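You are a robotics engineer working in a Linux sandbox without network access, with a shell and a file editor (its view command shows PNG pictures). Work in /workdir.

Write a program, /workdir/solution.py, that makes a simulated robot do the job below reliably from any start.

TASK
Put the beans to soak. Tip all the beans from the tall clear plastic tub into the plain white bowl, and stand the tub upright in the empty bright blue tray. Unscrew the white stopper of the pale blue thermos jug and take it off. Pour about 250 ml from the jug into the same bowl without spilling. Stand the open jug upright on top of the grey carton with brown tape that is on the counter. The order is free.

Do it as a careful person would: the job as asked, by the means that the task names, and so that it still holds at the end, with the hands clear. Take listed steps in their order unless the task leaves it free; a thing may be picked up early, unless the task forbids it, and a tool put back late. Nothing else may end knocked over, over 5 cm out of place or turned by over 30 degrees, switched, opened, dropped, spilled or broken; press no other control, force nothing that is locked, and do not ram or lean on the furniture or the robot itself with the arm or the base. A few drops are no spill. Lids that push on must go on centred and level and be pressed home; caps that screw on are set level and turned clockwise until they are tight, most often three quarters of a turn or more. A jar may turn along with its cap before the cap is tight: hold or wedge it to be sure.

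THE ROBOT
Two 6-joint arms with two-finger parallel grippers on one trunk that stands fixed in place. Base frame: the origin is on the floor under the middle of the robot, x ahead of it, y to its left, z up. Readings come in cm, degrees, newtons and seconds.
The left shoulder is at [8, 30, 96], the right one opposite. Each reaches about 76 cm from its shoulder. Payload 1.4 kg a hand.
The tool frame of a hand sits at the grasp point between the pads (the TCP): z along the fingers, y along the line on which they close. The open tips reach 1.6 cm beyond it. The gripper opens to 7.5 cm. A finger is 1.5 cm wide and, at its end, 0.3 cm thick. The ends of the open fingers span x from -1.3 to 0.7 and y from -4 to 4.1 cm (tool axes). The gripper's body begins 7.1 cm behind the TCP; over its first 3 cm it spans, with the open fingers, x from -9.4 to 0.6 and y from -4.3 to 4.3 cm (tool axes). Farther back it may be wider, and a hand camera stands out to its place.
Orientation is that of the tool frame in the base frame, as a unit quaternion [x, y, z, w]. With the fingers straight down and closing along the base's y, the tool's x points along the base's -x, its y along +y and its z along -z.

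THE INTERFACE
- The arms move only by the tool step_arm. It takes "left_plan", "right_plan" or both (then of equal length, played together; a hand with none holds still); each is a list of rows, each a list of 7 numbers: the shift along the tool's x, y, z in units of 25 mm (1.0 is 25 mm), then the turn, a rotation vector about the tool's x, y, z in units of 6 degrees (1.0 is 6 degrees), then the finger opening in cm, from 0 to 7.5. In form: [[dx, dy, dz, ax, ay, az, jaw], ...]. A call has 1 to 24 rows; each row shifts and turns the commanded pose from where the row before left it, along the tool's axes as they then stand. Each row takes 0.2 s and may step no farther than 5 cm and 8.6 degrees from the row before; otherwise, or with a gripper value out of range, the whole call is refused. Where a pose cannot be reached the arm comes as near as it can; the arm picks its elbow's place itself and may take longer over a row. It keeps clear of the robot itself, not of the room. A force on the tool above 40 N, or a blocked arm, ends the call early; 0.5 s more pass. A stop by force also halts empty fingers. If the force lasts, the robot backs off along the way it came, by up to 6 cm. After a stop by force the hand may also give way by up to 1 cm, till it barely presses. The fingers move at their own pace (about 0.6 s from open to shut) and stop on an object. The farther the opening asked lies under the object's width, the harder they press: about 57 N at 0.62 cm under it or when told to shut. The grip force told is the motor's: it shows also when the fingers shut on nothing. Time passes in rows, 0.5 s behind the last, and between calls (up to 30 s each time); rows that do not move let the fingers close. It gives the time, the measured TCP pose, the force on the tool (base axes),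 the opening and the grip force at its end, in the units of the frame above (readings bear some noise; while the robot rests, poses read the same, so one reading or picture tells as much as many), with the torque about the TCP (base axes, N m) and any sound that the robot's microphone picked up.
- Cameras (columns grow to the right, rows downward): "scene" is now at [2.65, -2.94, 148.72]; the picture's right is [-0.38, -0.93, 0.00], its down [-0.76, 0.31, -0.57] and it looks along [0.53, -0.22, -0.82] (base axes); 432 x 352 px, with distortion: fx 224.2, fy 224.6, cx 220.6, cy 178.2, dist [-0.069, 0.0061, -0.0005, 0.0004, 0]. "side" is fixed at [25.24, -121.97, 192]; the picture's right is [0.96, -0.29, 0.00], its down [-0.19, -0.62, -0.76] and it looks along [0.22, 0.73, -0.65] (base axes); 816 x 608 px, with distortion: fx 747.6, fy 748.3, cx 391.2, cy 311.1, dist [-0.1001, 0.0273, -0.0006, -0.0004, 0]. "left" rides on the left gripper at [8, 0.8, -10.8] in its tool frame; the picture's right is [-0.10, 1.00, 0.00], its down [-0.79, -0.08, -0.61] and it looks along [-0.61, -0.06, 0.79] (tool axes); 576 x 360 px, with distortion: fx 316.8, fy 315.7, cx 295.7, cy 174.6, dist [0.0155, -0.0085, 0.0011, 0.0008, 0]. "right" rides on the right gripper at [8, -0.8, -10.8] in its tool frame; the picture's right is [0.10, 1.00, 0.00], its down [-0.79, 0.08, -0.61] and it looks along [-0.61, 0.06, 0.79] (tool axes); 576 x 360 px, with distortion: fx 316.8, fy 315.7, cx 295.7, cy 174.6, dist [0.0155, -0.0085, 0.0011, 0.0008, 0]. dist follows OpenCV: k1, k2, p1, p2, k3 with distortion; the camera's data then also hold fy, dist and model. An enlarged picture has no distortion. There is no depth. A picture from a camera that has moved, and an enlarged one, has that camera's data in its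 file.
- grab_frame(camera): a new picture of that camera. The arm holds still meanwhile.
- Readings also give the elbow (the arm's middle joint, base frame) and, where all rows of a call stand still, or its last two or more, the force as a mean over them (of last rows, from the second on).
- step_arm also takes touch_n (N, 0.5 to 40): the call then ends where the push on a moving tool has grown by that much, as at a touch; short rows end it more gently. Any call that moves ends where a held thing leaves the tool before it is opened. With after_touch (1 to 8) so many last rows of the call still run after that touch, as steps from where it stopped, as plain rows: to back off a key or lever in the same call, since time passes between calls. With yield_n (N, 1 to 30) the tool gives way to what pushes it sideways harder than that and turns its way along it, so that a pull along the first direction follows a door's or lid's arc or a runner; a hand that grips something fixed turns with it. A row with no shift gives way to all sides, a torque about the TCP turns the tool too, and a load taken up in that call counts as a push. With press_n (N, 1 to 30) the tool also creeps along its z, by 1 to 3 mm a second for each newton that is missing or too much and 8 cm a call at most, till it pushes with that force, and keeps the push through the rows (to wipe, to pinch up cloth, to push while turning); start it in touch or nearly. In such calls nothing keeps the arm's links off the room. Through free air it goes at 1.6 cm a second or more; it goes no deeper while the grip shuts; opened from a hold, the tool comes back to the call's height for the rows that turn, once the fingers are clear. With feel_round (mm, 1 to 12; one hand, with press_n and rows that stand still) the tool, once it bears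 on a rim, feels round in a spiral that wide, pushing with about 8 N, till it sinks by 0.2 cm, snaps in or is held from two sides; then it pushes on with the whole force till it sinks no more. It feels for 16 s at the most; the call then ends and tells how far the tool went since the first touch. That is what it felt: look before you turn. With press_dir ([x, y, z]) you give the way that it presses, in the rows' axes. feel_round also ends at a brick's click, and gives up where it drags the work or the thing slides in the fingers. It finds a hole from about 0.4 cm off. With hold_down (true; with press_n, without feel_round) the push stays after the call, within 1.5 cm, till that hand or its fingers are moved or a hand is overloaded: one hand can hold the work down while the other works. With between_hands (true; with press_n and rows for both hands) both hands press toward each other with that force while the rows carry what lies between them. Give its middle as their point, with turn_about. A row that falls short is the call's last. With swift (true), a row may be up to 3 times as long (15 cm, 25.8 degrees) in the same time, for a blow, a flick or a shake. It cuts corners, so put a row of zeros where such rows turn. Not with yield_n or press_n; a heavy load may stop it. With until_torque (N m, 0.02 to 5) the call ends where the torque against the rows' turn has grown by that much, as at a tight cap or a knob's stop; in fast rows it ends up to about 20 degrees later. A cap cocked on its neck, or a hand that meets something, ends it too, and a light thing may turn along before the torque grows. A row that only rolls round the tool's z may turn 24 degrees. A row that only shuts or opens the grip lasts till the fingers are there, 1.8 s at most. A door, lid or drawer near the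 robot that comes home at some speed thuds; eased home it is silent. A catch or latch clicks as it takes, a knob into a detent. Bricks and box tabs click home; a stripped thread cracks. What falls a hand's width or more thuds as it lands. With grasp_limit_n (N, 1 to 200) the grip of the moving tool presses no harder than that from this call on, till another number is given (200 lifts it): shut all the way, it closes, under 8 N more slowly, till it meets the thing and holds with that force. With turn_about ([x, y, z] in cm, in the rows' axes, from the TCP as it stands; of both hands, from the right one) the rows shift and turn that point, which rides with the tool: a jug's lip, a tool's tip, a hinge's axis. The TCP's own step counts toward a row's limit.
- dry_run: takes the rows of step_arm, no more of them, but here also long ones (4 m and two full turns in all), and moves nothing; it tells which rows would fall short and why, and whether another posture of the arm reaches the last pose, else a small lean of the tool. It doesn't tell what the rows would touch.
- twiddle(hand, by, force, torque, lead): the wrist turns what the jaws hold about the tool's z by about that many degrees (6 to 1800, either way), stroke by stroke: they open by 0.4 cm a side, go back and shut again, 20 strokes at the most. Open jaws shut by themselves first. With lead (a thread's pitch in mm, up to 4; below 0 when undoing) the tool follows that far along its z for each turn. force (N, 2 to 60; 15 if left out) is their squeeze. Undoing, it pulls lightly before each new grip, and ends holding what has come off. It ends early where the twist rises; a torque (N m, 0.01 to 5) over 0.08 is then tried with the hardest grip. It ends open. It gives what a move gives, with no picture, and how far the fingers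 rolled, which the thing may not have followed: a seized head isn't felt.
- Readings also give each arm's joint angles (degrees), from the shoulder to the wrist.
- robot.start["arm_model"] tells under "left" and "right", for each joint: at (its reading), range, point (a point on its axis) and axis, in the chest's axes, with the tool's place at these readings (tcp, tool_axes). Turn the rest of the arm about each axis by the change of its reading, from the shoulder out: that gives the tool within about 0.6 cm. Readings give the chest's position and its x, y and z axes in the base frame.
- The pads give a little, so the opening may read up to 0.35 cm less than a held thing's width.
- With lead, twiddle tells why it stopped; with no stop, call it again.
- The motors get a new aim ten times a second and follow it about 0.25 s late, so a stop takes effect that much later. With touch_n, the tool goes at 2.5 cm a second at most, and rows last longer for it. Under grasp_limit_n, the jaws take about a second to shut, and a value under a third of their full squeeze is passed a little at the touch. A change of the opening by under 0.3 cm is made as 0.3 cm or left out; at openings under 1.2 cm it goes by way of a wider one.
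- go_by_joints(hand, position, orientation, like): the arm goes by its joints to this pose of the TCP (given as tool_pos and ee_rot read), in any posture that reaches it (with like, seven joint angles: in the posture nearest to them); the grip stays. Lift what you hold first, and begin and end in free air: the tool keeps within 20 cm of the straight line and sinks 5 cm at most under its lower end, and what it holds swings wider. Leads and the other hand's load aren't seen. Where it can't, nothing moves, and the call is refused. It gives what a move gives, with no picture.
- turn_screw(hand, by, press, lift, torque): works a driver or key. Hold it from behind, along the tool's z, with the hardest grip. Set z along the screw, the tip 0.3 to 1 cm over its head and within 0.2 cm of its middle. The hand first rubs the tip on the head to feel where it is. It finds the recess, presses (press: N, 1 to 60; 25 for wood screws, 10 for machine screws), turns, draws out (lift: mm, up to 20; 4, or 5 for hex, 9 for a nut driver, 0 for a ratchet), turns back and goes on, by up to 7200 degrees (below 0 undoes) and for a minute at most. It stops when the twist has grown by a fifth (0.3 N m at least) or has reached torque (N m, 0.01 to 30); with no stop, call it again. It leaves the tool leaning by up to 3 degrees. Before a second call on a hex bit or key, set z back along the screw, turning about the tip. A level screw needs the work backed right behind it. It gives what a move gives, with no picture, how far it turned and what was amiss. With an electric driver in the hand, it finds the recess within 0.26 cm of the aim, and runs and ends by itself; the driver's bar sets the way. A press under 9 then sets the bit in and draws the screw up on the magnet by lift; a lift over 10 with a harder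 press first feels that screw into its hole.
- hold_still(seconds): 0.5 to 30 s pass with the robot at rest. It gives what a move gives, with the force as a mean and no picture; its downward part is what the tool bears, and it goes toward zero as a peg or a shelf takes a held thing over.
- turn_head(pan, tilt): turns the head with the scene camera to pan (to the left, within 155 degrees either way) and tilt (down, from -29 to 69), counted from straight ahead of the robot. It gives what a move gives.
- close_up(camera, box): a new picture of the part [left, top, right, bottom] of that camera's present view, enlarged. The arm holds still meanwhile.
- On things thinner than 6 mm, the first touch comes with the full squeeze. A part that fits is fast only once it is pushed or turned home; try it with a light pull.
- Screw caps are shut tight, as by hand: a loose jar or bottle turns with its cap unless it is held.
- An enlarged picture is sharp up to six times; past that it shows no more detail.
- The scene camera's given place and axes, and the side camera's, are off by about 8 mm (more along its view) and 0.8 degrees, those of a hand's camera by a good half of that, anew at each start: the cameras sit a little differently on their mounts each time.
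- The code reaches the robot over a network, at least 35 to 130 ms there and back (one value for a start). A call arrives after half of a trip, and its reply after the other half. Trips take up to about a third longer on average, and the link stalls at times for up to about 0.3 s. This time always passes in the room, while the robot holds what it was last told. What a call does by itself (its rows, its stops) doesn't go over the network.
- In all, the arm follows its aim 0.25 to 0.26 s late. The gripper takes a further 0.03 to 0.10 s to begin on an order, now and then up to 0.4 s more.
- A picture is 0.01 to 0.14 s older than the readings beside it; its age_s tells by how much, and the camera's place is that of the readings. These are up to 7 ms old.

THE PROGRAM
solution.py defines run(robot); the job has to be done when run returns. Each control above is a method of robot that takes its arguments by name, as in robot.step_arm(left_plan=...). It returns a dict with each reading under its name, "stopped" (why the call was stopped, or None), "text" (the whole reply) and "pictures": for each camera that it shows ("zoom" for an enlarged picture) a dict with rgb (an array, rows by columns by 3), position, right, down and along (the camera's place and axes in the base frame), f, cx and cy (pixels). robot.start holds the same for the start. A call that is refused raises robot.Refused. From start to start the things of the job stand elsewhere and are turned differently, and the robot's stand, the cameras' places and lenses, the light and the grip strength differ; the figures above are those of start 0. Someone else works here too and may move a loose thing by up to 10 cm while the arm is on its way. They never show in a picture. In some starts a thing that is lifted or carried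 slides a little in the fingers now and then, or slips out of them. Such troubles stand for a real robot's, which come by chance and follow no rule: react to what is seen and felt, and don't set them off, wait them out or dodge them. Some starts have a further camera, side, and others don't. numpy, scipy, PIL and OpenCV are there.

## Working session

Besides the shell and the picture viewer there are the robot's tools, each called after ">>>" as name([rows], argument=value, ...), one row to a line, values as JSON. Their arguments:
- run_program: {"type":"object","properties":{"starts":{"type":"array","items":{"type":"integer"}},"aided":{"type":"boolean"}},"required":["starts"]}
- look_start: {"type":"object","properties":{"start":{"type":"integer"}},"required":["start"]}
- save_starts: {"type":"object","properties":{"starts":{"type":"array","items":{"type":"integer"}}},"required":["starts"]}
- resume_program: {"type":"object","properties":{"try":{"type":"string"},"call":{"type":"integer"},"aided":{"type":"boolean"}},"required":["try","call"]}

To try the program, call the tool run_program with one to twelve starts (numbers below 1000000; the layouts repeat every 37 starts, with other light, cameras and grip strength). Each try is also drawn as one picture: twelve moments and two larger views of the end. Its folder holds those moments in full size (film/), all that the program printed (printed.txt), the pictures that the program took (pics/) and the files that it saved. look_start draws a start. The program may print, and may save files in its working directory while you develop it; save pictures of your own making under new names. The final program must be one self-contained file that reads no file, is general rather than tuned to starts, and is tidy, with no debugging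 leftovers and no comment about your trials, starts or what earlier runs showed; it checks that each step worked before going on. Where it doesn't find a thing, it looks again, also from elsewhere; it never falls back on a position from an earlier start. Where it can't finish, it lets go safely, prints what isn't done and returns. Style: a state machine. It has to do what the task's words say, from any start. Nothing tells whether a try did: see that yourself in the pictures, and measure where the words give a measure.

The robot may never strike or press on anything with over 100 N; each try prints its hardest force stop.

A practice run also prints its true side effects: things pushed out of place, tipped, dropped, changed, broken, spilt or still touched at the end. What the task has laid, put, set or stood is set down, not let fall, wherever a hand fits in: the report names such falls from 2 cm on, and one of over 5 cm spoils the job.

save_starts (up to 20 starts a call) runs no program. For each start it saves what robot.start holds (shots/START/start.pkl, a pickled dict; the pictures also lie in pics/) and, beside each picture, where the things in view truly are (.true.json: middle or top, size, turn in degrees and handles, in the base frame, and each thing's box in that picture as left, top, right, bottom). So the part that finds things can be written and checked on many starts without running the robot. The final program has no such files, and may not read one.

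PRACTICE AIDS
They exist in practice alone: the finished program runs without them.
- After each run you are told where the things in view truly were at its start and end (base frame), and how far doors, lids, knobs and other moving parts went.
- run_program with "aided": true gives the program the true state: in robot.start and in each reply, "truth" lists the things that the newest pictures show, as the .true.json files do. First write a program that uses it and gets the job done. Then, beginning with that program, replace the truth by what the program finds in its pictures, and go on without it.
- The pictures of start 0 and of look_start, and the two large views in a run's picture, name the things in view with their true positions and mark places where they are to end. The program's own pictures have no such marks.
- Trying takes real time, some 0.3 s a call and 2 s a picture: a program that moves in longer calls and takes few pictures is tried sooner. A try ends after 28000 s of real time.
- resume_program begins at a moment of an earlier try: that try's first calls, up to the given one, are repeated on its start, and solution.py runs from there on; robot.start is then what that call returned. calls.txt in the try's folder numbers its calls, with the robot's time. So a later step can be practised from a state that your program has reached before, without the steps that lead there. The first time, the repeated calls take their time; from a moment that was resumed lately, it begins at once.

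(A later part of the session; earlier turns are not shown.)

```bash
cd /workdir; ls; wc -l src/*; cat build.sh; cat src/10_head.py src/20_geometry.py src/30_room.py
```

```text
__pycache__
build.sh
dd.py
dev.py
fake.py
layouts.py
lg.py
mont.py
old
pics
runs
shots
solution.py
src
start0
summ.py
t_cues.py
t_fing.py
t_gauge.py
t_knob.py
t_plan.py
t_shape.py
t_tub.py
t_tub2.py
t_unfold.py
t_water.py
t_wide.py
t_yaw.py
vis.py
   39 src/10_head.py
  129 src/20_geometry.py
   94 src/30_room.py
  136 src/40_linkage.py
  213 src/50_plans.py
  161 src/60_arm.py
  129 src/70_view.py
  158 src/72_models.py
  196 src/74_eyes.py
  434 src/80_job.py
    9 src/95_truth.py
  115 src/96_aided.py
   36 src/97_exp.py
   94 src/kin.py
 1943 total
#!/bin/bash
cd /workdir; cat $(for n in "$@"; do ls src/${n}_*.py; done) > solution.py; python -m py_compile solution.py && wc -l solution.py
"""Put the beans to soak.

One hand turns the thermos jug by its stopper, if need be, and then holds it by its handle while the
other unscrews the stopper and sets it down. The jug is tilted until the head camera sees 250 ml in
the bowl, and is stood on the carton. Then the beans are tipped in and the tub is stood in the tray.

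Lengths are in cm, angles in degrees, forces in newtons. Poses are 4 x 4 matrices in the base frame;
most functions take stacks of them, so that many ways to move are weighed at once.
"""
import math
from collections import Counter
from dataclasses import dataclass, replace

import cv2
import numpy as np
from scipy.spatial.transform import Rotation

COUNTER = 85.0
COUNTER_EDGE = 28.0

# Round things as (radius, height) profiles over their foot.
JUG_PROFILE = [(6.5, 0.0), (6.5, 17.0), (3.2, 21.7), (3.2, 24.2)]
JUG_LIP = (4.0, 0.0, 24.2)
HANDLE_REACH, HANDLE_RADIUS, HANDLE_LOW, HANDLE_HIGH = 11.65, 0.85, 6.5, 16.2
KNOB_RADIUS, KNOB_TOP = 1.8, 26.6
STOPPER_RADIUS, STOPPER_HEIGHT = 2.45, 4.6
TUB_PROFILE = [(3.1, 0.0), (3.8, 11.0)]
BOWL_RADIUS, BOWL_HEIGHT = 9.5, 8.5
BOWL_INSIDE = [(3.1, 1.0), (4.3, 2.25), (6.25, 4.6), (7.6, 6.35), (9.15, 8.5)]
CARTON_SIZE, TAPE_WIDTH = (26.0, 16.0, 9.0), 4.8
TRAY_SIZE, TRAY_FLOOR = (24.3, 31.4, 7.5), (17.9, 25.0, 0.3)

WANTED_ML = 250.0


class Setback(Exception):
    """A step did not work out; the state machine decides what to try next."""


# ---------------------------------------------------------------- geometry

X, Y, Z = np.eye(3)


def vector(x, y, z):
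    return np.stack(np.broadcast_arrays(x, y, z), -1).astype(float)


def heading(deg):
    return vector(np.cos(np.radians(deg)), np.sin(np.radians(deg)), 0.0)


def bearing(v):
    return np.degrees(np.arctan2(v[..., 1], v[..., 0]))


def wrap(deg):
    return (deg + 180.0) % 360.0 - 180.0


def length(v):
    return np.linalg.norm(v, axis=-1)


def dot(a, b):
    return np.sum(a * b, axis=-1)


def scaled(factor, v):
    return np.asarray(factor, float)[..., None] * v


def grid(*axes):
    """Every combination of the values, as one flat array for each axis."""
    return [a.ravel() for a in np.meshgrid(*axes, indexing="ij")]


def shift(v):
    v = np.asarray(v, float)
    pose = np.tile(np.eye(4), v.shape[:-1] + (1, 1))
    pose[..., :3, 3] = v
    return pose


def twist(v):
    v = np.asarray(v, float)
    pose = np.tile(np.eye(4), v.shape[:-1] + (1, 1))
    turns = Rotation.from_rotvec(v.reshape(-1, 3), degrees=True).as_matrix()
    pose[..., :3, :3] = turns.reshape(v.shape[:-1] + (3, 3))
    return pose


def spin(axis, deg):
    return twist(scaled(deg, axis))


def aim(point, yaw, pitch):
    """A tool pose with the fingers along yaw, pitch degrees downward, and the camera underneath."""
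    return shift(point) @ spin(Z, yaw) @ spin(Y, 90.0 + np.asarray(pitch))


def origin(pose):
    return pose[..., :3, 3]


def rotvec(pose):
    turns = Rotation.from_matrix(pose[..., :3, :3].reshape(-1, 3, 3))
    return turns.as_rotvec(degrees=True).reshape(pose.shape[:-2] + (3,))


def inverse(pose):
    return np.linalg.inv(pose)


def carried(pose, points):
    """The points (n x 3) of a body that stands at each of the poses."""
    return points @ np.swapaxes(pose[..., :3, :3], -1, -2) + origin(pose)[..., None, :]


def placed(pose, point):
    return pose[..., :3, :3] @ point + origin(pose)


def yaw_of(tool):
    return bearing(tool[..., :3, 1]) - 90.0


def tilt_of(pose):
    return np.degrees(np.arccos(np.clip(pose[..., 2, 2], -1.0, 1.0)))


def backed(tool, back, up=0.0):
    """The tool pose drawn back level, and raised."""
    return shift(scaled(up, Z) - scaled(back, heading(yaw_of(tool)))) @ tool


def blend(a, b, t):
    """Poses on the straight way from a to b, at the fractions t."""
    a, b = a[..., None, :, :], b[..., None, :, :]
    poses = a @ twist(scaled(t, rotvec(inverse(a) @ b)))
    poses[..., :3, 3] = origin(a) + scaled(t, origin(b) - origin(a))
    return poses


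def fractions(n):
    return np.arange(1, n + 1) / n


def steps_between(a, b, cm, deg):
    return max(1, math.ceil(max(length(origin(b) - origin(a)) / cm, length(rotvec(inverse(a) @ b)) / deg)))


def ring(radius, height, n=12):
    return radius * heading(np.arange(n) * 360.0 / n) + height * Z


def radius_at(profile, height):
    radii, heights = np.transpose(profile)
    return np.interp(height, heights, radii)


def skin(profile, spacing=3.0):
    """Points all over a round thing."""
    top = profile[-1][1]
    heights = np.linspace(0.0, top, math.ceil(top / spacing) + 1)
    return np.vstack([ring(radius_at(profile, h), h, 8) for h in heights])


# ---------------------------------------------------------------- the things and the room they take

@dataclass
class Thing:
    """Where a thing's foot stands. The jug's yaw is the way its spout points, opposite the handle."""
    at: np.ndarray
    yaw: float = 0.0

    @property
    def pose(self):
        return shift(self.at) @ spin(Z, self.yaw)


def solid(middle, low, high, radius=0.0, half=(0.0, 0.0), yaw=0.0):
    """An upright box with rounded edges; with a radius alone, a cylinder."""
    return [middle[0], middle[1], low, high, radius, half[0], half[1], math.radians(yaw)]


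def within(thing, size, point, inset=0.0):
    """Whether the point lies over a box of that size."""
    return bool((abs(placed(inverse(thing.pose), point)[:2]) < np.divide(size[:2], 2) - inset).all())


def solids_of(name, thing):
    at, foot, ahead = thing.at, thing.at[2], heading(thing.yaw)
    if name == "jug":
        return [solid(at, foot, foot + 19.0, 6.5), solid(at, foot, foot + 24.2, 4.5),
                solid(at, foot, foot + KNOB_TOP, STOPPER_RADIUS),
                solid(at - 9.0 * ahead, foot + 5.6, foot + 17.1, HANDLE_RADIUS, (2.65, 0.0), thing.yaw)]
    if name == "carton":
        return [solid(at, foot, foot + CARTON_SIZE[2], half=np.divide(CARTON_SIZE[:2], 2), yaw=thing.yaw)]
    if name == "tray":
        walls = []
        for side in range(4):
            outer, inner, span = TRAY_SIZE[side % 2] / 2, TRAY_FLOOR[side % 2] / 2, TRAY_SIZE[1 - side % 2] / 2
            yaw = thing.yaw + 90.0 * side
            walls.append(solid(at + (0.75 * outer + 0.25 * inner) * heading(yaw), foot, foot + TRAY_SIZE[2],
                               half=((outer - inner) / 4, span), yaw=yaw))
        return walls
    radius, height = {"bowl": (BOWL_RADIUS, BOWL_HEIGHT), "tub": TUB_PROFILE[-1],
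                      "stopper": (STOPPER_RADIUS, STOPPER_HEIGHT)}[name]
    return [solid(at, foot, foot + height, radius)]


def gap(points, solids):
    """How far each point is from the nearest of the solids; below zero inside one."""
    x, y, z = np.moveaxis(np.asarray(points, np.float32), -1, 0)
    nearest = np.full(x.shape, 99.0, np.float32)
    for mx, my, low, high, radius, hx, hy, yaw in np.asarray(solids, np.float32).reshape(-1, 8):
        u = abs((x - mx) * np.cos(yaw) + (y - my) * np.sin(yaw)) - hx
        v = abs((y - my) * np.cos(yaw) - (x - mx) * np.sin(yaw)) - hy
        side = np.sqrt(np.maximum(u, 0) ** 2 + np.maximum(v, 0) ** 2) + np.minimum(np.maximum(u, v), 0) - radius
        over = np.maximum(low - z, z - high)
        away = np.sqrt(np.maximum(side, 0) ** 2 + np.maximum(over, 0) ** 2) + np.minimum(np.maximum(side, over), 0)
        nearest = np.minimum(nearest, away)
    return nearest


FURNITURE = [solid((70.0, 0.0), 0.0, COUNTER, half=(45.0, 150.0))]
TRUNK = [solid((3.0, 0.0), 0.0, 86.5, half=(12.5, 42.5)), solid((-5.0, 0.0), 0.0, 160.0, 3.0)]
ARM_BASES = [solid((6.0, y), 0.0, 100.0, 6.0) for y in (-30.0, 30.0)]

JUG_POINTS = np.vstack([skin(JUG_PROFILE), [JUG_LIP],
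                        vector(*grid([-HANDLE_REACH - HANDLE_RADIUS, -9.0], [0.0], [5.6, 11.0, 17.1]))])
TUB_POINTS = skin(TUB_PROFILE)
STOPPER_POINTS = skin([(STOPPER_RADIUS, 0.0), (STOPPER_RADIUS, STOPPER_HEIGHT)])


def hand_points(jaw):
    """Points on the fingers, the gripper's body and the camera, in the tool frame."""
    half = jaw / 2
    outline = [(0.7, half + 0.3, 1.6), (-0.7, half + 0.3, 1.6), (0.7, half + 0.9, -1.5), (-3.3, half + 0.9, -1.5),
               (0.7, half + 1.5, -4.3), (-5.8, half + 1.5, -4.3), (0.7, 4.3, -7.1), (-4.4, 4.3, -7.1),
               (-9.4, 4.3, -7.1), (0.7, 4.3, -10.1), (-4.4, 4.3, -10.1), (-9.4, 4.3, -10.1), (0.7, 1.4, -7.1),
               (9.7, 2.9, -9.5), (11.1, 2.9, -11.3), (7.8, 2.9, -13.9), (5.0, 2.0, -12.5)]
    return np.vstack([outline, np.multiply(outline, (1.0, -1.0, 1.0))])


@dataclass
class Load:
    """What a hand holds: the thing's pose in the tool frame, its points, its weight and where that acts."""
    name: str
    pose: np.ndarray
    points: np.ndarray
    weight: float = 0.0
    centre: tuple = (0.0, 0.0, 0.0)

    def tool_at(self, pose):
        return pose @ inverse(self.pose)


NO_LOAD = Load("", np.eye(4), np.zeros((0, 3)))
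```

```bash
cd /workdir; cat src/40_linkage.py src/50_plans.py
```

```text
# ---------------------------------------------------------------- the arm's build, and planning with it

UPPER_ARM, FOREARM, FOREARM_BEND, WRIST, HAND, CRANK = 26.4, 25.22, 13.76, 7.42, 16.6, 4.45
JOINT_LOW = np.array([-148.0, -88.0, FOREARM_BEND + 6.0, -88.0, 2.0, -118.0])
JOINT_HIGH = np.array([173.0, 118.0, 175.0, 88.0, 178.0, 118.0])
STIFFNESS = np.array([80.0, 80.0, 80.0, 12.0, 12.0, 12.0])     # N m per radian
LINK_RADIUS = 3.5


def shortfall(value, wanted):
    return np.maximum(1.0 - value / wanted, 0.0) ** 2


class Linkage:
    """Kinematics of one arm, and the cost of moving it through given poses."""

    def __init__(self, hand):
        self.hand = hand
        self.side = 1.0 if hand == "left" else -1.0
        self.root = np.array([6.0, 30.0 * self.side, 96.0])

    def solve(self, tool):
        """Joint angles for tool poses; out of reach, the elbow comes out a little beyond its limit."""
        x, z = tool[..., :3, 0], tool[..., :3, 2]
        hub = origin(tool) - HAND * z - CRANK * x - self.root
        yaw = bearing(hub)
        out, across = heading(yaw), heading(yaw + 90.0)
        pitch = (np.arctan2(dot(z, out), z[..., 2]) + np.pi / 2) % (2 * np.pi) - np.pi / 2
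        far, high = dot(hub, out) - 2.0 - WRIST * np.sin(pitch), hub[..., 2] - WRIST * np.cos(pitch)
        fold = np.clip((far ** 2 + high ** 2 - UPPER_ARM ** 2 - FOREARM ** 2) / (2 * UPPER_ARM * FOREARM), -1, 0.9946)
        bend = np.arccos(fold)
        lean = np.arctan2(far, high) - np.arctan2(FOREARM * np.sin(bend), UPPER_ARM + FOREARM * fold)
        level = np.cross(across, scaled(np.sin(pitch), out) + scaled(np.cos(pitch), Z))
        roll = np.degrees(np.arctan2(dot(np.cross(level, x), z), dot(level, x)))
        swing = np.degrees(np.arcsin(np.clip(dot(z, across), -1, 1)))
        shoulder, elbow = np.degrees(lean), np.degrees(bend) + FOREARM_BEND
        return np.stack([-self.side * yaw, shoulder, elbow, wrap(np.degrees(pitch) - shoulder - elbow),
                         90.0 + self.side * swing, -self.side * roll], -1)

    def place(self, q):
        """The tool's pose at these joint angles, with a point on each joint's axis and the axis itself."""
        q = np.moveaxis(q, -1, 0)
        plane = spin(Z, -self.side * q[0])
        out, across = plane[..., :3, 0], plane[..., :3, 1]

        def along(deg):
            return scaled(np.sin(np.radians(deg)), out) + scaled(np.cos(np.radians(deg)), Z)

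        shoulder = self.root + 2.0 * out
        elbow = shoulder + UPPER_ARM * along(q[1])
        wrist = elbow + FOREARM * along(q[1] + q[2] - FOREARM_BEND)
        hub = wrist + WRIST * along(q[1] + q[2] + q[3])
        link = shift(hub) @ plane @ spin(Y, q[1] + q[2] + q[3])
        tool = link @ spin(X, -self.side * (q[4] - 90.0)) @ spin(Z, -self.side * q[5]) @ shift((CRANK, 0.0, HAND))
        points = np.stack(np.broadcast_arrays(self.root, shoulder, elbow, wrist, hub, hub), -2)
        axes = np.stack(np.broadcast_arrays(-self.side * Z, across, across, across, -self.side * link[..., :3, 0],
                                            -self.side * tool[..., :3, 2]), -2)
        return tool, points, axes

    def sag(self, q, load):
        """How far the soft joints give under each newton of the load's weight."""
        tool, points, axes = self.place(q)
        centre = carried(tool @ load.pose, np.array([load.centre]))
        return np.degrees(dot(axes, np.cross((centre - points) / 100.0, Z)) / STIFFNESS)

    def links(self, q):
        """Middles of the balls that enclose the arm from the elbow to the gripper's body."""
        tool, points, axes = self.place(q)
        elbow, wrist, hub = points[..., 2, :], points[..., 3, :], points[..., 4, :]
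        motor = hub + 6.0 * self.side * axes[..., 4, :]
        forearm = [elbow + t * (wrist - elbow) for t in np.linspace(0.0, 1.0, 5)]
        return np.stack(forearm + [hub, motor, hub + 4.0 * tool[..., :3, 2]], -2)

    def as_solids(self, tool, jaw):
        balls = [(p, LINK_RADIUS) for p in self.links(self.solve(tool))]
        balls += [(p, 1.0) for p in carried(tool, hand_points(jaw))]
        return [solid(p, p[2] - r, p[2] + r, r) for p, r in balls]

    def clearance(self, tools, solids, jaw, load=NO_LOAD):
        """The least gap of arm, hand and load from the solids, at each pose."""
        points = np.vstack([hand_points(jaw), carried(load.pose, load.points)])
        hand = gap(carried(tools, points), solids + TRUNK + ARM_BASES).min(-1)
        return np.minimum(hand, gap(self.links(self.solve(tools)), solids + TRUNK).min(-1) - LINK_RADIUS)

    def strain(self, tools, load=NO_LOAD):
        """A cost for each pose: zero in comfort, 1 at a joint's limit, infinite beyond."""
        q = self.solve(tools)
        sag = self.sag(q, load) * load.weight if load.weight else np.zeros(6)
        slack = np.minimum(np.minimum(q, q + sag) - JOINT_LOW, JOINT_HIGH - np.maximum(q, q + sag)).min(-1)
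        spare_reach = (UPPER_ARM + FOREARM) * (1.0 - np.cos(np.radians(q[..., 2] - FOREARM_BEND) / 2))
        return np.where(slack > 0, np.maximum(shortfall(slack, 18.0), shortfall(spare_reach, 3.0)), np.inf)

    def cost(self, paths, solids, jaw, load=NO_LOAD, margin=3.0, least=0.5):
        """A cost for each path (a row of tool poses): its worst strain and its narrowest gap."""
        cost = self.strain(paths, load).max(-1)
        fit = np.isfinite(cost)
        if fit.any():
            room = self.clearance(paths[fit], solids, jaw, load).min(-1)
            cost[fit] += np.where(room > least, 2.0 * shortfall(room, margin), np.inf)
        return cost

    def sweep(self, a, b, n):
        """Poses from a to b that swing round the arm's root."""
        turns = [bearing(origin(pose) - self.root) for pose in (a, b)]
        flat = [spin(Z, -turn) @ shift(-self.root) @ pose for turn, pose in zip(turns, (a, b))]
        t = fractions(n)
        return shift(self.root) @ spin(Z, scaled(turns[0], 1 - t) + scaled(turns[1], t)) @ blend(*flat, t)

    def route(self, a, b, solids, jaw, load=NO_LOAD):
        """A clear way from a to b: up and in as far as needed, across, and out and down."""
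        def stations(pose):
            rise, draw = grid([0.0, 3.0, 7.0, 12.0, 18.0, 26.0], [0.0, 8.0, 18.0])
            return shift(scaled(rise, Z) - scaled(draw, heading(bearing(origin(pose) - self.root)))) @ pose

        def toll(legs, least):
            strain = self.strain(legs, load).max(-1)
            room = self.clearance(legs, solids, jaw, load)
            way = length(np.diff(origin(legs), axis=-2)).sum(-1)
            return strain + way / 40.0 + np.where(room.min(-1) > least, 6.0 * shortfall(room, 5.0).mean(-1), np.inf)

        least = np.minimum(self.clearance(np.stack([a, b]), solids, jaw, load) - 0.4, 1.5)
        first, last = stations(a), stations(b)
        leave, arrive = toll(self.sweep(a, first, 5), least[0]), toll(self.sweep(b, last, 5), least[1])
        i, j = grid(np.flatnonzero(np.isfinite(leave)), np.flatnonzero(np.isfinite(arrive)))
        costs = leave[i] + arrive[j] + toll(self.sweep(first[i], last[j], 14), least.min()) if len(i) else []
        best = cheapest(costs, f"no clear way for the {self.hand} arm")
        stops = [a, first[i[best]], last[j[best]], b]
        return np.concatenate([self.sweep(p, q, steps_between(p, q, 2.0, 4.0)) for p, q in zip(stops, stops[1:])])


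def cheapest(costs, complaint):
    if not np.isfinite(costs).any():
        raise Setback(complaint)
    return int(np.argmin(costs))


# ---------------------------------------------------------------- plans for the single steps

KNOB_GRIP, HANDLE_GRIP = KNOB_TOP - 0.8, 10.3          # heights of the TCP over the jug's foot
HANDLE_JAW, WIDE_JAW = 5.0, 7.5
STAND_OFF = 9.0
HEAVY = 4.0
JUG_WEIGHT, JUG_CENTRE = 13.0, (0.0, 0.0, 8.0)
TUB_WEIGHT, TUB_LIP = 1.5, (TUB_PROFILE[-1][0], 0.0, TUB_PROFILE[-1][1])
JUG_TILTS = np.arange(60.0, 111.0, 5.0)
TUB_TILTS = np.arange(35.0, 136.0, 10.0)


def reaching(grasp, rise=1.0):
    """The poses by which a hand comes to a grasp, the grasp last."""
    return backed(grasp[..., None, :, :], STAND_OFF * np.array([1.0, 0.5, 0.0]), rise * np.array([1.0, 0.0, 0.0]))


def knob_grasp(foot, yaw, pitch):
    return aim(foot + KNOB_GRIP * Z, yaw, pitch) @ shift(0.3 * Z)


def handle_grasp(holder, jug):
    """The fingers take the upright bar of the handle from the side, with the jug towards the other arm."""
    return jug @ aim((-HANDLE_REACH, 0.0, HANDLE_GRIP), 90.0 * holder.side, 12.0) @ shift(1.5 * Z)


def jug_load(jug, tool, weight=JUG_WEIGHT):
    return Load("jug", inverse(tool) @ jug, JUG_POINTS, weight, JUG_CENTRE)


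def longest_run(fit):
    """Length and end of the longest run of True along the last axis."""
    runs = np.zeros(fit.shape, int)
    for k in range(fit.shape[-1]):
        runs[..., k] = (runs[..., k - 1] + 1) * fit[..., k]
    return runs.max(-1), runs.argmax(-1)


def hold_cost(holder, turner, at, yaw, solids):
    """How ill the jug stands there for one hand to hold and lift it, and for the other to unscrew it."""
    jug = shift(at) @ spin(Z, yaw)
    grasp = handle_grasp(holder, jug)
    cost = holder.cost(reaching(grasp), solids, HANDLE_JAW, margin=3.0, least=1.0)
    lifted = shift(scaled([1.0, 12.0], Z)) @ grasp[:, None]
    cost += holder.strain(lifted, jug_load(jug[0], grasp[0])).max(-1)
    turns = bearing(at - turner.root)[:, None] + np.arange(-60.0, 61.0, 5.0)
    fit = turner.strain(knob_grasp(at[:, None], turns, 10.0)) < 0.5
    fit &= wrap(holder.side * (turns - yaw[:, None]) - 120.0) > 0
    stroke = 5.0 * (longest_run(fit)[0] - 1)
    return cost + np.where(stroke >= 50.0, 6.0 * shortfall(stroke, 90.0), np.inf)


def plan_jug_move(holder, turner, jug, solids, bare):
    """A way to carry the jug by its knob towards a good stand: the grasp and the jug's poses."""
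    x, y, swing = grid(np.arange(COUNTER_EDGE + 9.0, 60.0, 2.5), jug.at[1] + np.arange(-35.0, 36.0, 2.5),
                       np.arange(-110.0, -59.0, 12.5))
    at = vector(x, y, COUNTER)
    yaw = bearing(at - holder.root) + holder.side * swing
    room = gap(carried(shift(at) @ spin(Z, yaw), JUG_POINTS), solids).min(-1)
    keep = (room > 2.5) & bare(at, 7.5)
    at, yaw = at[keep], yaw[keep]
    cost = hold_cost(holder, turner, at, yaw, solids) + shortfall(room[keep], 6.0) + length(at - jug.at) / 60.0
    turn = wrap(yaw - jug.yaw)
    at, turn, cost = np.vstack([at, at]), np.append(turn, turn - 360.0 * np.sign(turn)), np.tile(cost, 2)
    moves = np.maximum(np.ceil(abs(turn) / 110.0), 1.0)
    cost += 0.6 * moves + abs(turn) / 400.0
    t = np.linspace(0.0, 1.0, 11)
    hung = replace(NO_LOAD, weight=JUG_WEIGHT)
    yaws, pitches = grid(bearing(jug.at - holder.root) + np.arange(-90.0, 91.0, 7.5), [20.0, 30.0])
    grasps = knob_grasp(jug.at, yaws, pitches)
    taking = holder.cost(reaching(grasps), solids + solids_of("jug", jug)[3:], WIDE_JAW)
    taking += 0.1 * holder.strain(backed(grasps, STAND_OFF, 4.0))
    for k in np.argsort(cost)[:min(400, np.isfinite(cost).sum())]:
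        for lead in (1.0, 2.0):
            feet = jug.at + scaled(np.minimum(lead * t, 1.0), at[k] - jug.at)
            path = shift(feet) @ spin(Z, jug.yaw + turn[k] / moves[k] * t ** lead)
            rest = shift(feet[-1]) @ spin(Z, jug.yaw + turn[k] * np.linspace(1.0 / moves[k], 1.0, 11))
            room = gap(carried(np.concatenate([path, rest]), JUG_POINTS), solids).min(-1)
            if room.min() < min(2.5, room[0] - 0.3):
                continue
            tools = shift(2.0 * Z) @ path @ (inverse(jug.pose) @ grasps)[:, None]
            costs = taking + holder.cost(tools, solids, WIDE_JAW, hung) + holder.strain(backed(tools[:, -1], 5.0, 2.0))
            if costs.min() < 1.5:
                return grasps[np.argmin(costs)], path
    raise Setback("found no way to turn the jug's handle towards a hand")


def plan_strokes(turner, foot, solids):
    """The pitch and the first and last yaw of the strokes on the knob."""
    pitches = np.array([20.0, 15.0, 10.0])
    yaws = bearing(foot - turner.root) + np.arange(-70.0, 71.0, 4.0)
    tools = knob_grasp(foot, yaws, pitches[:, None])
    paths = np.stack([tools, backed(tools, 3.0, 1.5), backed(tools, 0.0, 3.0)], -3)
    count, end = longest_run(turner.cost(paths, solids, WIDE_JAW, margin=4.0) < 0.5)
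    best = int(np.argmax(np.minimum(count, 21)))
    if count[best] < 9:
        raise Setback("there is no room to turn the stopper")
    spare = max(count[best] - 23, 0) // 2
    return pitches[best], yaws[end[best] - count[best] + 1 + spare], yaws[end[best] - spare]


def plan_stopper_place(turner, load, solids, bare):
    """The tool pose that stands the stopper on a bare part of the counter, away from the work."""
    x, y, swing = grid(np.arange(COUNTER_EDGE + 7.0, 48.0, 4.0), turner.root[1] + np.arange(-40.0, 41.0, 4.0),
                       [-30.0, 0.0, 30.0])
    at = vector(x, y, COUNTER)
    room = gap(at + Z, solids)
    keep = (room > 6.0) & bare(at, 5.0)
    at, room = at[keep], room[keep]
    tools = aim(at, bearing(at - turner.root) + swing[keep], 33.0)
    lowest = carried(tools @ load.pose, load.points)[..., 2].min(-1)
    tools = shift(scaled(COUNTER - lowest, Z)) @ tools
    paths = backed(tools[:, None], np.array([0.0, 0.0, 4.0]), np.array([0.0, 8.0, 4.0]))
    costs = turner.cost(paths, solids, WIDE_JAW, load, margin=5.0) + 2.0 * shortfall(room, 22.0)
    return tools[cheapest(costs + abs(at[:, 1] - turner.root[1]) / 200.0, "found no place for the stopper")]


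def pouring(arm, load, lip, spot, yaw, roll, tilts, solids, jaw, margin):
    """Paths that tilt the held vessel towards each yaw with its lip over the spot, as low as is safe."""
    vessel = (shift(spot[:, None]) @ spin(Z, yaw[:, None]) @ spin(Y, tilts) @ shift(np.negative(lip))
              @ spin(Z, roll[:, None]))
    tools = load.tool_at(vessel)
    hopeful = np.isfinite(arm.strain(tools[:, len(tilts) // 2]))
    for _ in range(5):
        tools[hopeful, :, 2, 3] += np.maximum(margin - arm.clearance(tools[hopeful], solids, jaw, load), 0.0)
    return tools


def pour_options(holder, load, bowl, solids, eye):
    """Tool poses for the jug at each of JUG_TILTS, with costs; the head camera has to see into the bowl."""
    yaws = holder.side * np.arange(-180.0, -19.0, 5.0)
    spots = bowl.at + (BOWL_HEIGHT + 4.0) * Z - 2.5 * heading(yaws)
    tools = pouring(holder, load, JUG_LIP, spots, yaws, 0.0 * yaws, JUG_TILTS, solids + FURNITURE, 2.0, 3.0)
    hidden = shortfall(abs(wrap(yaws + 180.0 - bearing(eye - bowl.at))), 100.0)
    fall = carried(tools @ load.pose, np.array([JUG_LIP]))[:, JUG_TILTS >= 70.0, 0, 2].mean(-1) - spots[:, 2]
    short = np.isinf(holder.strain(tools, load)).sum(-1)
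    return tools, holder.cost(tools[:, JUG_TILTS <= 95.0], solids, 2.0, load) + 6.0 * hidden + fall / 5.0 + short


def carton_options(holder, load, carton, solids):
    """Tool poses that stand the jug on the carton, with costs that favour its middle."""
    u, v, swing = grid(np.arange(-6.0, 6.1, 1.5), [-1.0, 0.0, 1.0], np.arange(-130.0, -29.0, 10.0))
    at = carried(carton.pose, vector(u, v, CARTON_SIZE[2]))
    tools = load.tool_at(shift(at) @ spin(Z, bearing(at - holder.root) + holder.side * swing))
    return tools, (holder.strain(backed(tools[:, None], 0.0, np.array([0.0, 4.0])), load).max(-1)
                   + holder.cost(reaching(tools), solids + FURNITURE, HANDLE_JAW, margin=2.5)
                   + (u / 7.0) ** 2 + (v / 1.5) ** 2)


def tub_grasp(foot, yaw, pitch):
    """The fingers take the tub from the side, as low as the camera under them allows."""
    camera = -carried(aim(np.zeros(3), 0.0, pitch), hand_points(WIDE_JAW))[..., 2].min(-1)
    return aim(foot + scaled(np.maximum(camera + 1.2, 4.5), Z), yaw, pitch)


def tub_load(tub, tool, weight=TUB_WEIGHT):
    return Load("tub", inverse(tool) @ tub, TUB_POINTS, weight, (0.0, 0.0, 3.0))


def tipping_options(arm, load, bowl, solids):
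    """Paths that tip the tub over the bowl, with their costs. The tub's yaw is that of the fingers."""
    swing, roll = grid(np.arange(-130.0, 131.0, 10.0), np.arange(-105.0, 106.0, 15.0))
    yaws = bearing(bowl.at - arm.root) + swing - roll
    spots = bowl.at + (BOWL_HEIGHT + 1.5) * Z - 1.5 * heading(yaws)
    tools = pouring(arm, load, TUB_LIP, spots, yaws, roll, TUB_TILTS, solids + FURNITURE, WIDE_JAW, 2.3)
    fall = carried(tools @ load.pose, load.points)[..., 2].min(-1)[:, TUB_TILTS >= 90.0].mean(-1) - spots[:, 2]
    return tools, arm.cost(tools, solids + FURNITURE, WIDE_JAW, load, margin=1.5) + fall / 4.0 + abs(roll) / 200.0


def showing_options(arm, load, eye, solids):
    """Tool poses at which the head camera looks straight into the tub, with their costs."""
    x, y, z, yaw = grid([32.0, 40.0, 48.0], arm.side * np.array([0.0, 10.0, 20.0]), COUNTER + np.array([18.0, 26.0]),
                        arm.side * np.arange(-90.0, 1.0, 10.0))
    at = vector(x, y, z)
    way = scaled(1.0 / length(eye - at), eye - at)
    tools = load.tool_at(shift(at) @ spin(Z, bearing(way)) @ spin(Y, np.degrees(np.arccos(way[:, 2])))
                         @ spin(Z, yaw - bearing(way)))
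    aside = length(np.cross(arm.links(arm.solve(tools)) - at[:, None], way[:, None])).min(-1)
    return tools, arm.cost(tools[:, None], solids + FURNITURE, WIDE_JAW, load, 6.0) + 6.0 * shortfall(aside, 14.0)


def tray_options(arm, load, tray, solids):
    """Paths from over the rim down to the tray's floor, with their costs. Leaning back adds reach."""
    u, v, swing, lean = grid(np.linspace(-1.0, 1.0, 11), np.linspace(-1.0, 1.0, 15), [-15.0, 0.0, 15.0],
                             [0.0, 4.0, 8.0, 12.0])
    half = np.divide(TRAY_FLOOR[:2], 2) - TUB_PROFILE[0][0]
    at = carried(tray.pose, vector(u * half[0], v * half[1], TRAY_FLOOR[2]))
    wall = np.minimum((1 - abs(u)) * half[0], (1 - abs(v)) * half[1])
    leans = lean[:, None] + np.array([16.0, 6.0, 0.0])
    feet = at[:, None] + scaled(np.array([9.5, 4.0, 0.0]) + leans / 18.0, Z)
    paths = load.tool_at(shift(feet) @ spin(Z, (bearing(at - arm.root) + swing)[:, None]) @ spin(Y, -leans))
    paths[..., 2, 3] += np.maximum(COUNTER + 0.6 - carried(paths, hand_points(WIDE_JAW))[..., 2].min(-1), 0.0)
    costs = arm.cost(paths, solids, WIDE_JAW, margin=2.0, least=0.2)
    return paths, costs + 2.0 * shortfall(wall, 3.5) + (lean / 8.0) ** 2


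def plan_tub_grasp(arms, tub, uses, solids):
    """The arm and the grasp that are best for taking the tub and for all its uses (option functions)."""
    options, totals = [], []
    for arm in arms:
        for pitch in (23.0, 27.0, 32.0):
            grasps = tub_grasp(tub.at, bearing(tub.at - arm.root) + np.arange(-90.0, 91.0, 7.5), pitch)
            paths = np.concatenate([reaching(grasps, 2.0), backed(grasps, 0.0, 6.0)[:, None]], 1)
            costs = arm.cost(paths, solids, WIDE_JAW, margin=4.0, least=1.0)
            load = tub_load(shift(tub.at), tub_grasp(tub.at, 0.0, pitch))
            total = costs.min() + (32.0 - pitch) / 15.0
            for use in uses:
                total += use(arm, load)[1].min() if np.isfinite(total) else 0.0
            options.append((arm, grasps[np.argmin(costs)]))
            totals.append(total)
    return options[cheapest(totals, "found no grasp on the tub")]
```

```bash
cd /workdir; cat src/60_arm.py src/70_view.py
```

```text
# ---------------------------------------------------------------- driving an arm

class Arm(Linkage):
    """Drives one arm, with poses as the head camera sees them.

    The bias is what the arm reads beyond that. Its joints are soft, so the command leads the goal by the
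    load's sag and by a trim. Under the jug that lead is so long that step_arm takes the arm for blocked and
    lets it sink, so heavy loads go by short joint moves.
    """

    def __init__(self, robot, hand):
        super().__init__(hand)
        self.robot = robot
        self.bias = np.zeros(3)
        self.read(robot.start)
        self.command = self.goal = self.pose
        self.trim = np.zeros(6)
        self.jaw = WIDE_JAW
        self.hold = None                # the part that the fingers are round
        self.load = NO_LOAD
        self.source = None              # the pose that the load was taken from
        self.home = aim((15.0, 62.0 * self.side, 112.0), 72.0 * self.side, 30.0)

    def read(self, reply):
        self.pose = shift(reply[f"{self.hand}_tool_pos"] - self.bias)
        self.pose[:3, :3] = Rotation.from_quat(reply[f"{self.hand}_ee_rot"]).as_matrix()
        self.opening = reply[f"{self.hand}_opening"]
        if reply.get("stopped"):
            self.command = self.goal = self.pose
            raise Setback(f"the {self.hand} arm was {reply['stopped']}")

    def feel(self):
        self.read(self.robot.hold_still(seconds=0.5))

    @property
    def gripping(self):
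        return self.hold is not None and self.hold.openings[0] < self.opening < self.hold.openings[1]

    @property
    def held(self):
        """The pose of what the hand holds."""
        return self.pose @ self.load.pose

    @property
    def parked(self):
        return length(origin(self.goal) - origin(self.home)) < 1.0

    def correct(self, offset):
        """Take note that the hand is truly that far from where it was thought to be."""
        self.bias, self.root = self.bias - offset, self.root + offset
        self.pose, self.goal, self.command = shift(offset) @ np.stack([self.pose, self.goal, self.command])

    def lead(self, goals, share):
        """The joint angles to command for the goals, bearing that share of the load's weight."""
        q = self.solve(goals)
        return np.clip(q + self.load.weight * share * self.sag(q, self.load) + self.trim, JOINT_LOW, JOINT_HIGH)

    def hop(self, goal, share=1.0):
        """A short move by the joints. It also sets the command anew, which rows can only shift."""
        q = self.lead(goal, share)
        command = self.place(q)[0]
        try:
            reply = self.robot.go_by_joints(hand=self.hand, position=(origin(command) + self.bias).tolist(),
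                                            orientation=Rotation.from_matrix(command[:3, :3]).as_quat().tolist(),
                                            like=np.insert(q, 2, 0.0).tolist())
        except self.robot.Refused as refusal:
            raise Setback(f"the {self.hand} arm cannot go there: {refusal}") from None
        self.command, self.goal = command, goal
        self.read(reply)

    def play(self, rows, **options):
        for first in range(0, len(rows), 24):
            self.read(self.robot.step_arm(**{f"{self.hand}_plan": rows[first:first + 24]}, **options))

    def follow(self, goals):
        """Go through the goals, one a row or one a hop."""
        if self.load.weight > HEAVY:
            for goal in goals:
                self.hop(goal)
            return
        rows = []
        for target in self.place(self.lead(np.asarray(goals), 1.0))[0]:
            for pose in blend(self.command, target, fractions(steps_between(self.command, target, 4.8, 8.4))):
                step = inverse(self.command) @ pose
                rows.append([float(v) for v in (*origin(step) / 2.5, *rotvec(step) / 6.0, self.jaw)])
                self.command = pose
        self.goal = goals[-1]
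        self.play(rows)

    def glide(self, goal, cm=1.5, deg=4.0):
        self.follow(blend(self.goal, goal, fractions(steps_between(self.goal, goal, cm, deg))))

    def unfold(self):
        """Leave the start for home by a way that rises before it turns, as the things are not known yet."""
        at = origin(self.pose)
        top = aim((at[0], at[1], 119.0), bearing(at - self.root), 35.0)
        raised = shift(max(COUNTER + 8.5 - at[2], 0.1) * Z) @ self.pose
        self.follow(np.concatenate([blend(self.pose, raised, fractions(3)), blend(raised, top, fractions(12)),
                                    self.sweep(top, shift(7.0 * Z) @ self.home, 14), [self.home]]))

    def travel(self, goal, solids):
        path = self.route(self.goal, goal, solids + FURNITURE, self.jaw, self.load)
        self.follow(path if 0.0 < self.load.weight <= HEAVY else path[::-2][::-1])

    def settle(self, within=0.3, tries=3):
        """Trim the command until the tool rests at its goal."""
        for attempt in range(tries):
            miss = inverse(self.pose) @ self.goal
            if length(origin(miss)) < within and length(rotvec(miss)) < 5.0 * within:
                return
            if length(origin(miss)) < 3.0 or attempt:
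                self.trim = np.clip(self.trim + 0.8 * (self.solve(self.goal) - self.solve(self.pose)), -2.5, 2.5)
            self.hop(self.goal)

    def relax(self, times=1):
        """Stop pushing against what the hand holds or touches."""
        self.trim = np.zeros(6)
        for _ in range(times):
            self.hop(self.pose)

    def set_jaw(self, jaw):
        self.jaw = jaw
        self.play([[0.0] * 6 + [jaw]] * 3, grasp_limit_n=self.hold.squeeze)

    def check_grip(self):
        if not self.gripping:
            raise Setback(f"the {self.hand} hand has no good grip")

    def lift(self, load, rise):
        """Take up a load and raise it."""
        self.load, self.source = load, self.pose @ load.pose
        for pose, share in zip(blend(self.goal, shift(rise * Z) @ self.goal, fractions(5)), fractions(5)):
            self.hop(pose, share)

    def weigh(self):
        """Find a heavy load's weight from how far the arm stays under its goal."""
        load = self.load
        give = np.radians(self.sag(self.solve(self.goal), load)) ** 2 @ STIFFNESS * 100.0
        for _ in range(5):
            wanted, reached = placed(np.stack([self.goal, self.pose]) @ load.pose, load.centre)[:, 2]
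            if abs(wanted - reached) < 0.6:
                break
            load.weight = float(np.clip(load.weight + 0.8 * (wanted - reached) / give, 5.0, 15.0))
            self.hop(self.goal)

    def land(self, goal):
        """Lower the load on to what is under the goal, and take the hand's push and pull off it."""
        self.glide(shift(1.5 * Z) @ goal, 2.0)
        self.settle(0.5, 2)
        if self.load.weight > HEAVY:
            for share in 1.0 - fractions(10):
                self.hop(shift(1.5 * share * Z) @ goal, share)
        else:
            for depth in (0.5, 1.3, 2.1, 2.9, 3.7):
                self.glide(shift(-depth * Z) @ goal, 0.4)
                if origin(self.pose)[2] - origin(self.goal)[2] > 1.2:
                    break
        self.load = replace(self.load, weight=0.0)
        self.relax(2)


# ---------------------------------------------------------------- pictures, and fitting outlines to them

class View:
    """A picture with its camera."""

    def __init__(self, picture, mount=np.eye(4)):
        self.rgb = np.asarray(picture["rgb"], np.float32)
        self.pose = shift(picture["position"])
        self.pose[:3, :3] = np.transpose([picture[name] for name in ("right", "down", "along")])
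        self.pose = self.pose @ mount
        self.eye = origin(self.pose)
        self.focal = np.array([picture["f"], picture.get("fy", picture["f"])])
        self.centre = np.array([picture["cx"], picture["cy"]])
        self.bend = picture.get("dist", (0.0, 0.0))[:2]
        self.size = np.array(self.rgb.shape[1::-1])
        self.fields = {}

    def pixels(self, points):
        local = (points - self.eye) @ self.pose[:3, :3]
        flat = local[..., :2] / np.maximum(local[..., 2:], 0.1)
        square = np.minimum(dot(flat, flat), 3.0)
        return self.centre + self.focal * scaled(1.0 + square * (self.bend[0] + square * self.bend[1]), flat)

    def shows(self, points, margin=0.0):
        pixels = self.pixels(points)
        return ((pixels >= margin) & (pixels <= self.size - 1 - margin)).all(-1)

    def read(self, image, pixels):
        """The image's values at the pixels; zero outside it."""
        rows = pixels.reshape(-1, pixels.shape[-2], 2).astype(np.float32)
        values = [cv2.remap(image, rows[k:k + 30000], None, cv2.INTER_LINEAR) for k in range(0, len(rows), 30000)]
        return np.concatenate(values).reshape(pixels.shape[:-1] + image.shape[2:])

    def brightness(self, points):
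        return self.read(self.rgb, self.pixels(points)).mean((-2, -1))

    def edges(self, blur):
        """Thin edges as vectors at twice the angle of their normals, blurred; about 1 long on a clear edge."""
        if not self.fields:
            tone = cv2.GaussianBlur(np.log(self.rgb + 25.0), (0, 0), 1.0)
            down, right = np.gradient(tone, axis=(0, 1))
            field = ((right + 1j * down) ** 2).sum(-1)
            power, normal = abs(field).astype(np.float32), np.exp(0.5j * np.angle(field))
            here = np.dstack(np.meshgrid(*map(np.arange, self.size)))
            step = np.dstack([normal.real, normal.imag])
            crest = power >= np.maximum(self.read(power, here + step), self.read(power, here - step))
            field *= crest / (power + 0.02 ** 2)
            self.fields[0.0] = np.dstack([field.real, field.imag]).astype(np.float32)
        if blur not in self.fields:
            self.fields[blur] = cv2.GaussianBlur(self.fields[0.0], (0, 0), blur) * 2.5 * blur
        return self.fields[blur]

    def eye_of(self, pose):
        """Where the camera is in the frame of a thing at that pose."""
        return carried(inverse(pose), self.eye[None])[0]

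    def match(self, poses, outline, blur):
        """For each pose, the share of the outline that lies on edges of the picture."""
        starts, ends = (self.pixels(carried(poses, outline[:, k])) for k in (0, 1))
        right, down = np.moveaxis(ends - starts, -1, 0)
        field = self.read(self.edges(blur), (starts + ends) / 2)
        agreement = (field[..., 0] * (down ** 2 - right ** 2) - 2.0 * field[..., 1] * right * down)
        return np.clip(agreement / (right ** 2 + down ** 2 + 1e-9), -0.2, 1.0).mean(-1)

    def fit(self, model, pose, spread, pivot=(0.0, 0.0, 0.0)):
        """The pose near the given one at which the model's outline matches best, and that match.

        The spread says how far to search: three shifts, then three turns about the pivot, in the model's axes.
        """
        def posed(steps):
            return pose @ shift(pivot + steps[..., :3]) @ twist(steps[..., 3:]) @ shift(np.negative(pivot))

        spread, dice = np.asarray(spread, float), np.random.default_rng(0)
        reach = self.focal[0] * spread[:3].max() / length(carried(pose, np.array([pivot]))[0] - self.eye)
        trials = dice.uniform(-1.0, 1.0, (4000, 6)) * [1.0, 1.0, 1.0, 0.5, 0.5, 0.5]
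        best = np.zeros((1, 6))
        for blur in np.geomspace(max(reach / 9.0, 1.5), 1.2, 6).round(1).repeat(2):
            outline = model(self.eye_of(posed(best[0] * spread)))
            scores = self.match(posed(trials * spread), outline, blur) - 0.01 * dot(trials, trials)
            best = trials[np.argsort(-scores)[:40]]
            parents = best[dice.integers(40, size=(3, 600))]
            trials = parents[0] + 0.6 * (parents[1] - parents[2]) + dice.normal(size=(600, 6)) * blur / reach / 2.0
            trials = np.vstack([best, np.clip(trials, -1.2, 1.2)])
        pose = posed(best[0] * spread)
        return pose, float(self.match(pose[None], outline, 1.5)[0])


# Outlines are short strokes (n x 2 ends x 3) in a thing's own frame, as seen from an eye in that frame.

def strokes(corners, spacing):
    """Strokes of about that length along a line through the corners."""
    corners = np.asarray(corners, float)
    way = np.append(0.0, np.cumsum(length(np.diff(corners, axis=0))))
    marks = np.linspace(0.0, way[-1], max(round(way[-1] / spacing), 1) + 1)
    points = np.transpose([np.interp(marks, way, axis) for axis in corners.T])
    return np.stack([points[:-1], points[1:]], 1)


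def hoop(radius, height, spacing):
    return strokes(ring(radius, height, 48)[np.arange(-1, 48)], spacing)


def flanks(profile, eye, spacing):
    """Where the sight lines graze a round thing."""
    found = [np.zeros((0, 2, 3))]
    for (r0, h0), (r1, h1) in zip(profile, profile[1:]):
        cosine = (r0 + (r1 - r0) / (h1 - h0) * (eye[2] - h0)) / length(eye[:2])
        for side in (-1.0, 1.0) if abs(cosine) < 1.0 else ():
            out = heading(bearing(eye) + side * math.degrees(math.acos(cosine)))
            found.append(strokes([r0 * out + h0 * Z, r1 * out + h1 * Z], spacing))
    return np.concatenate(found)


def tube(corners, radius, eye, spacing):
    core = strokes(corners, spacing)
    across = np.cross(core[:, 1] - core[:, 0], core[:, 0] - eye)
    across = scaled(radius / length(across), across)[:, None]
    return np.concatenate([core + across, core - across])


def unhidden(outline, profile, eye):
    """The strokes that the round thing with this profile does not hide."""
    middles = outline.mean(1)
    rays = scaled(1.0 / length(eye - middles), eye - middles)
    probes = middles[:, None] + scaled(np.geomspace(0.5, 22.0, 24), rays[:, None])
    radii, heights = np.transpose(profile)
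    return outline[(length(probes[..., :2]) > np.interp(probes[..., 2], heights, radii, 0.0, 0.0) - 0.12).all(-1)]
```

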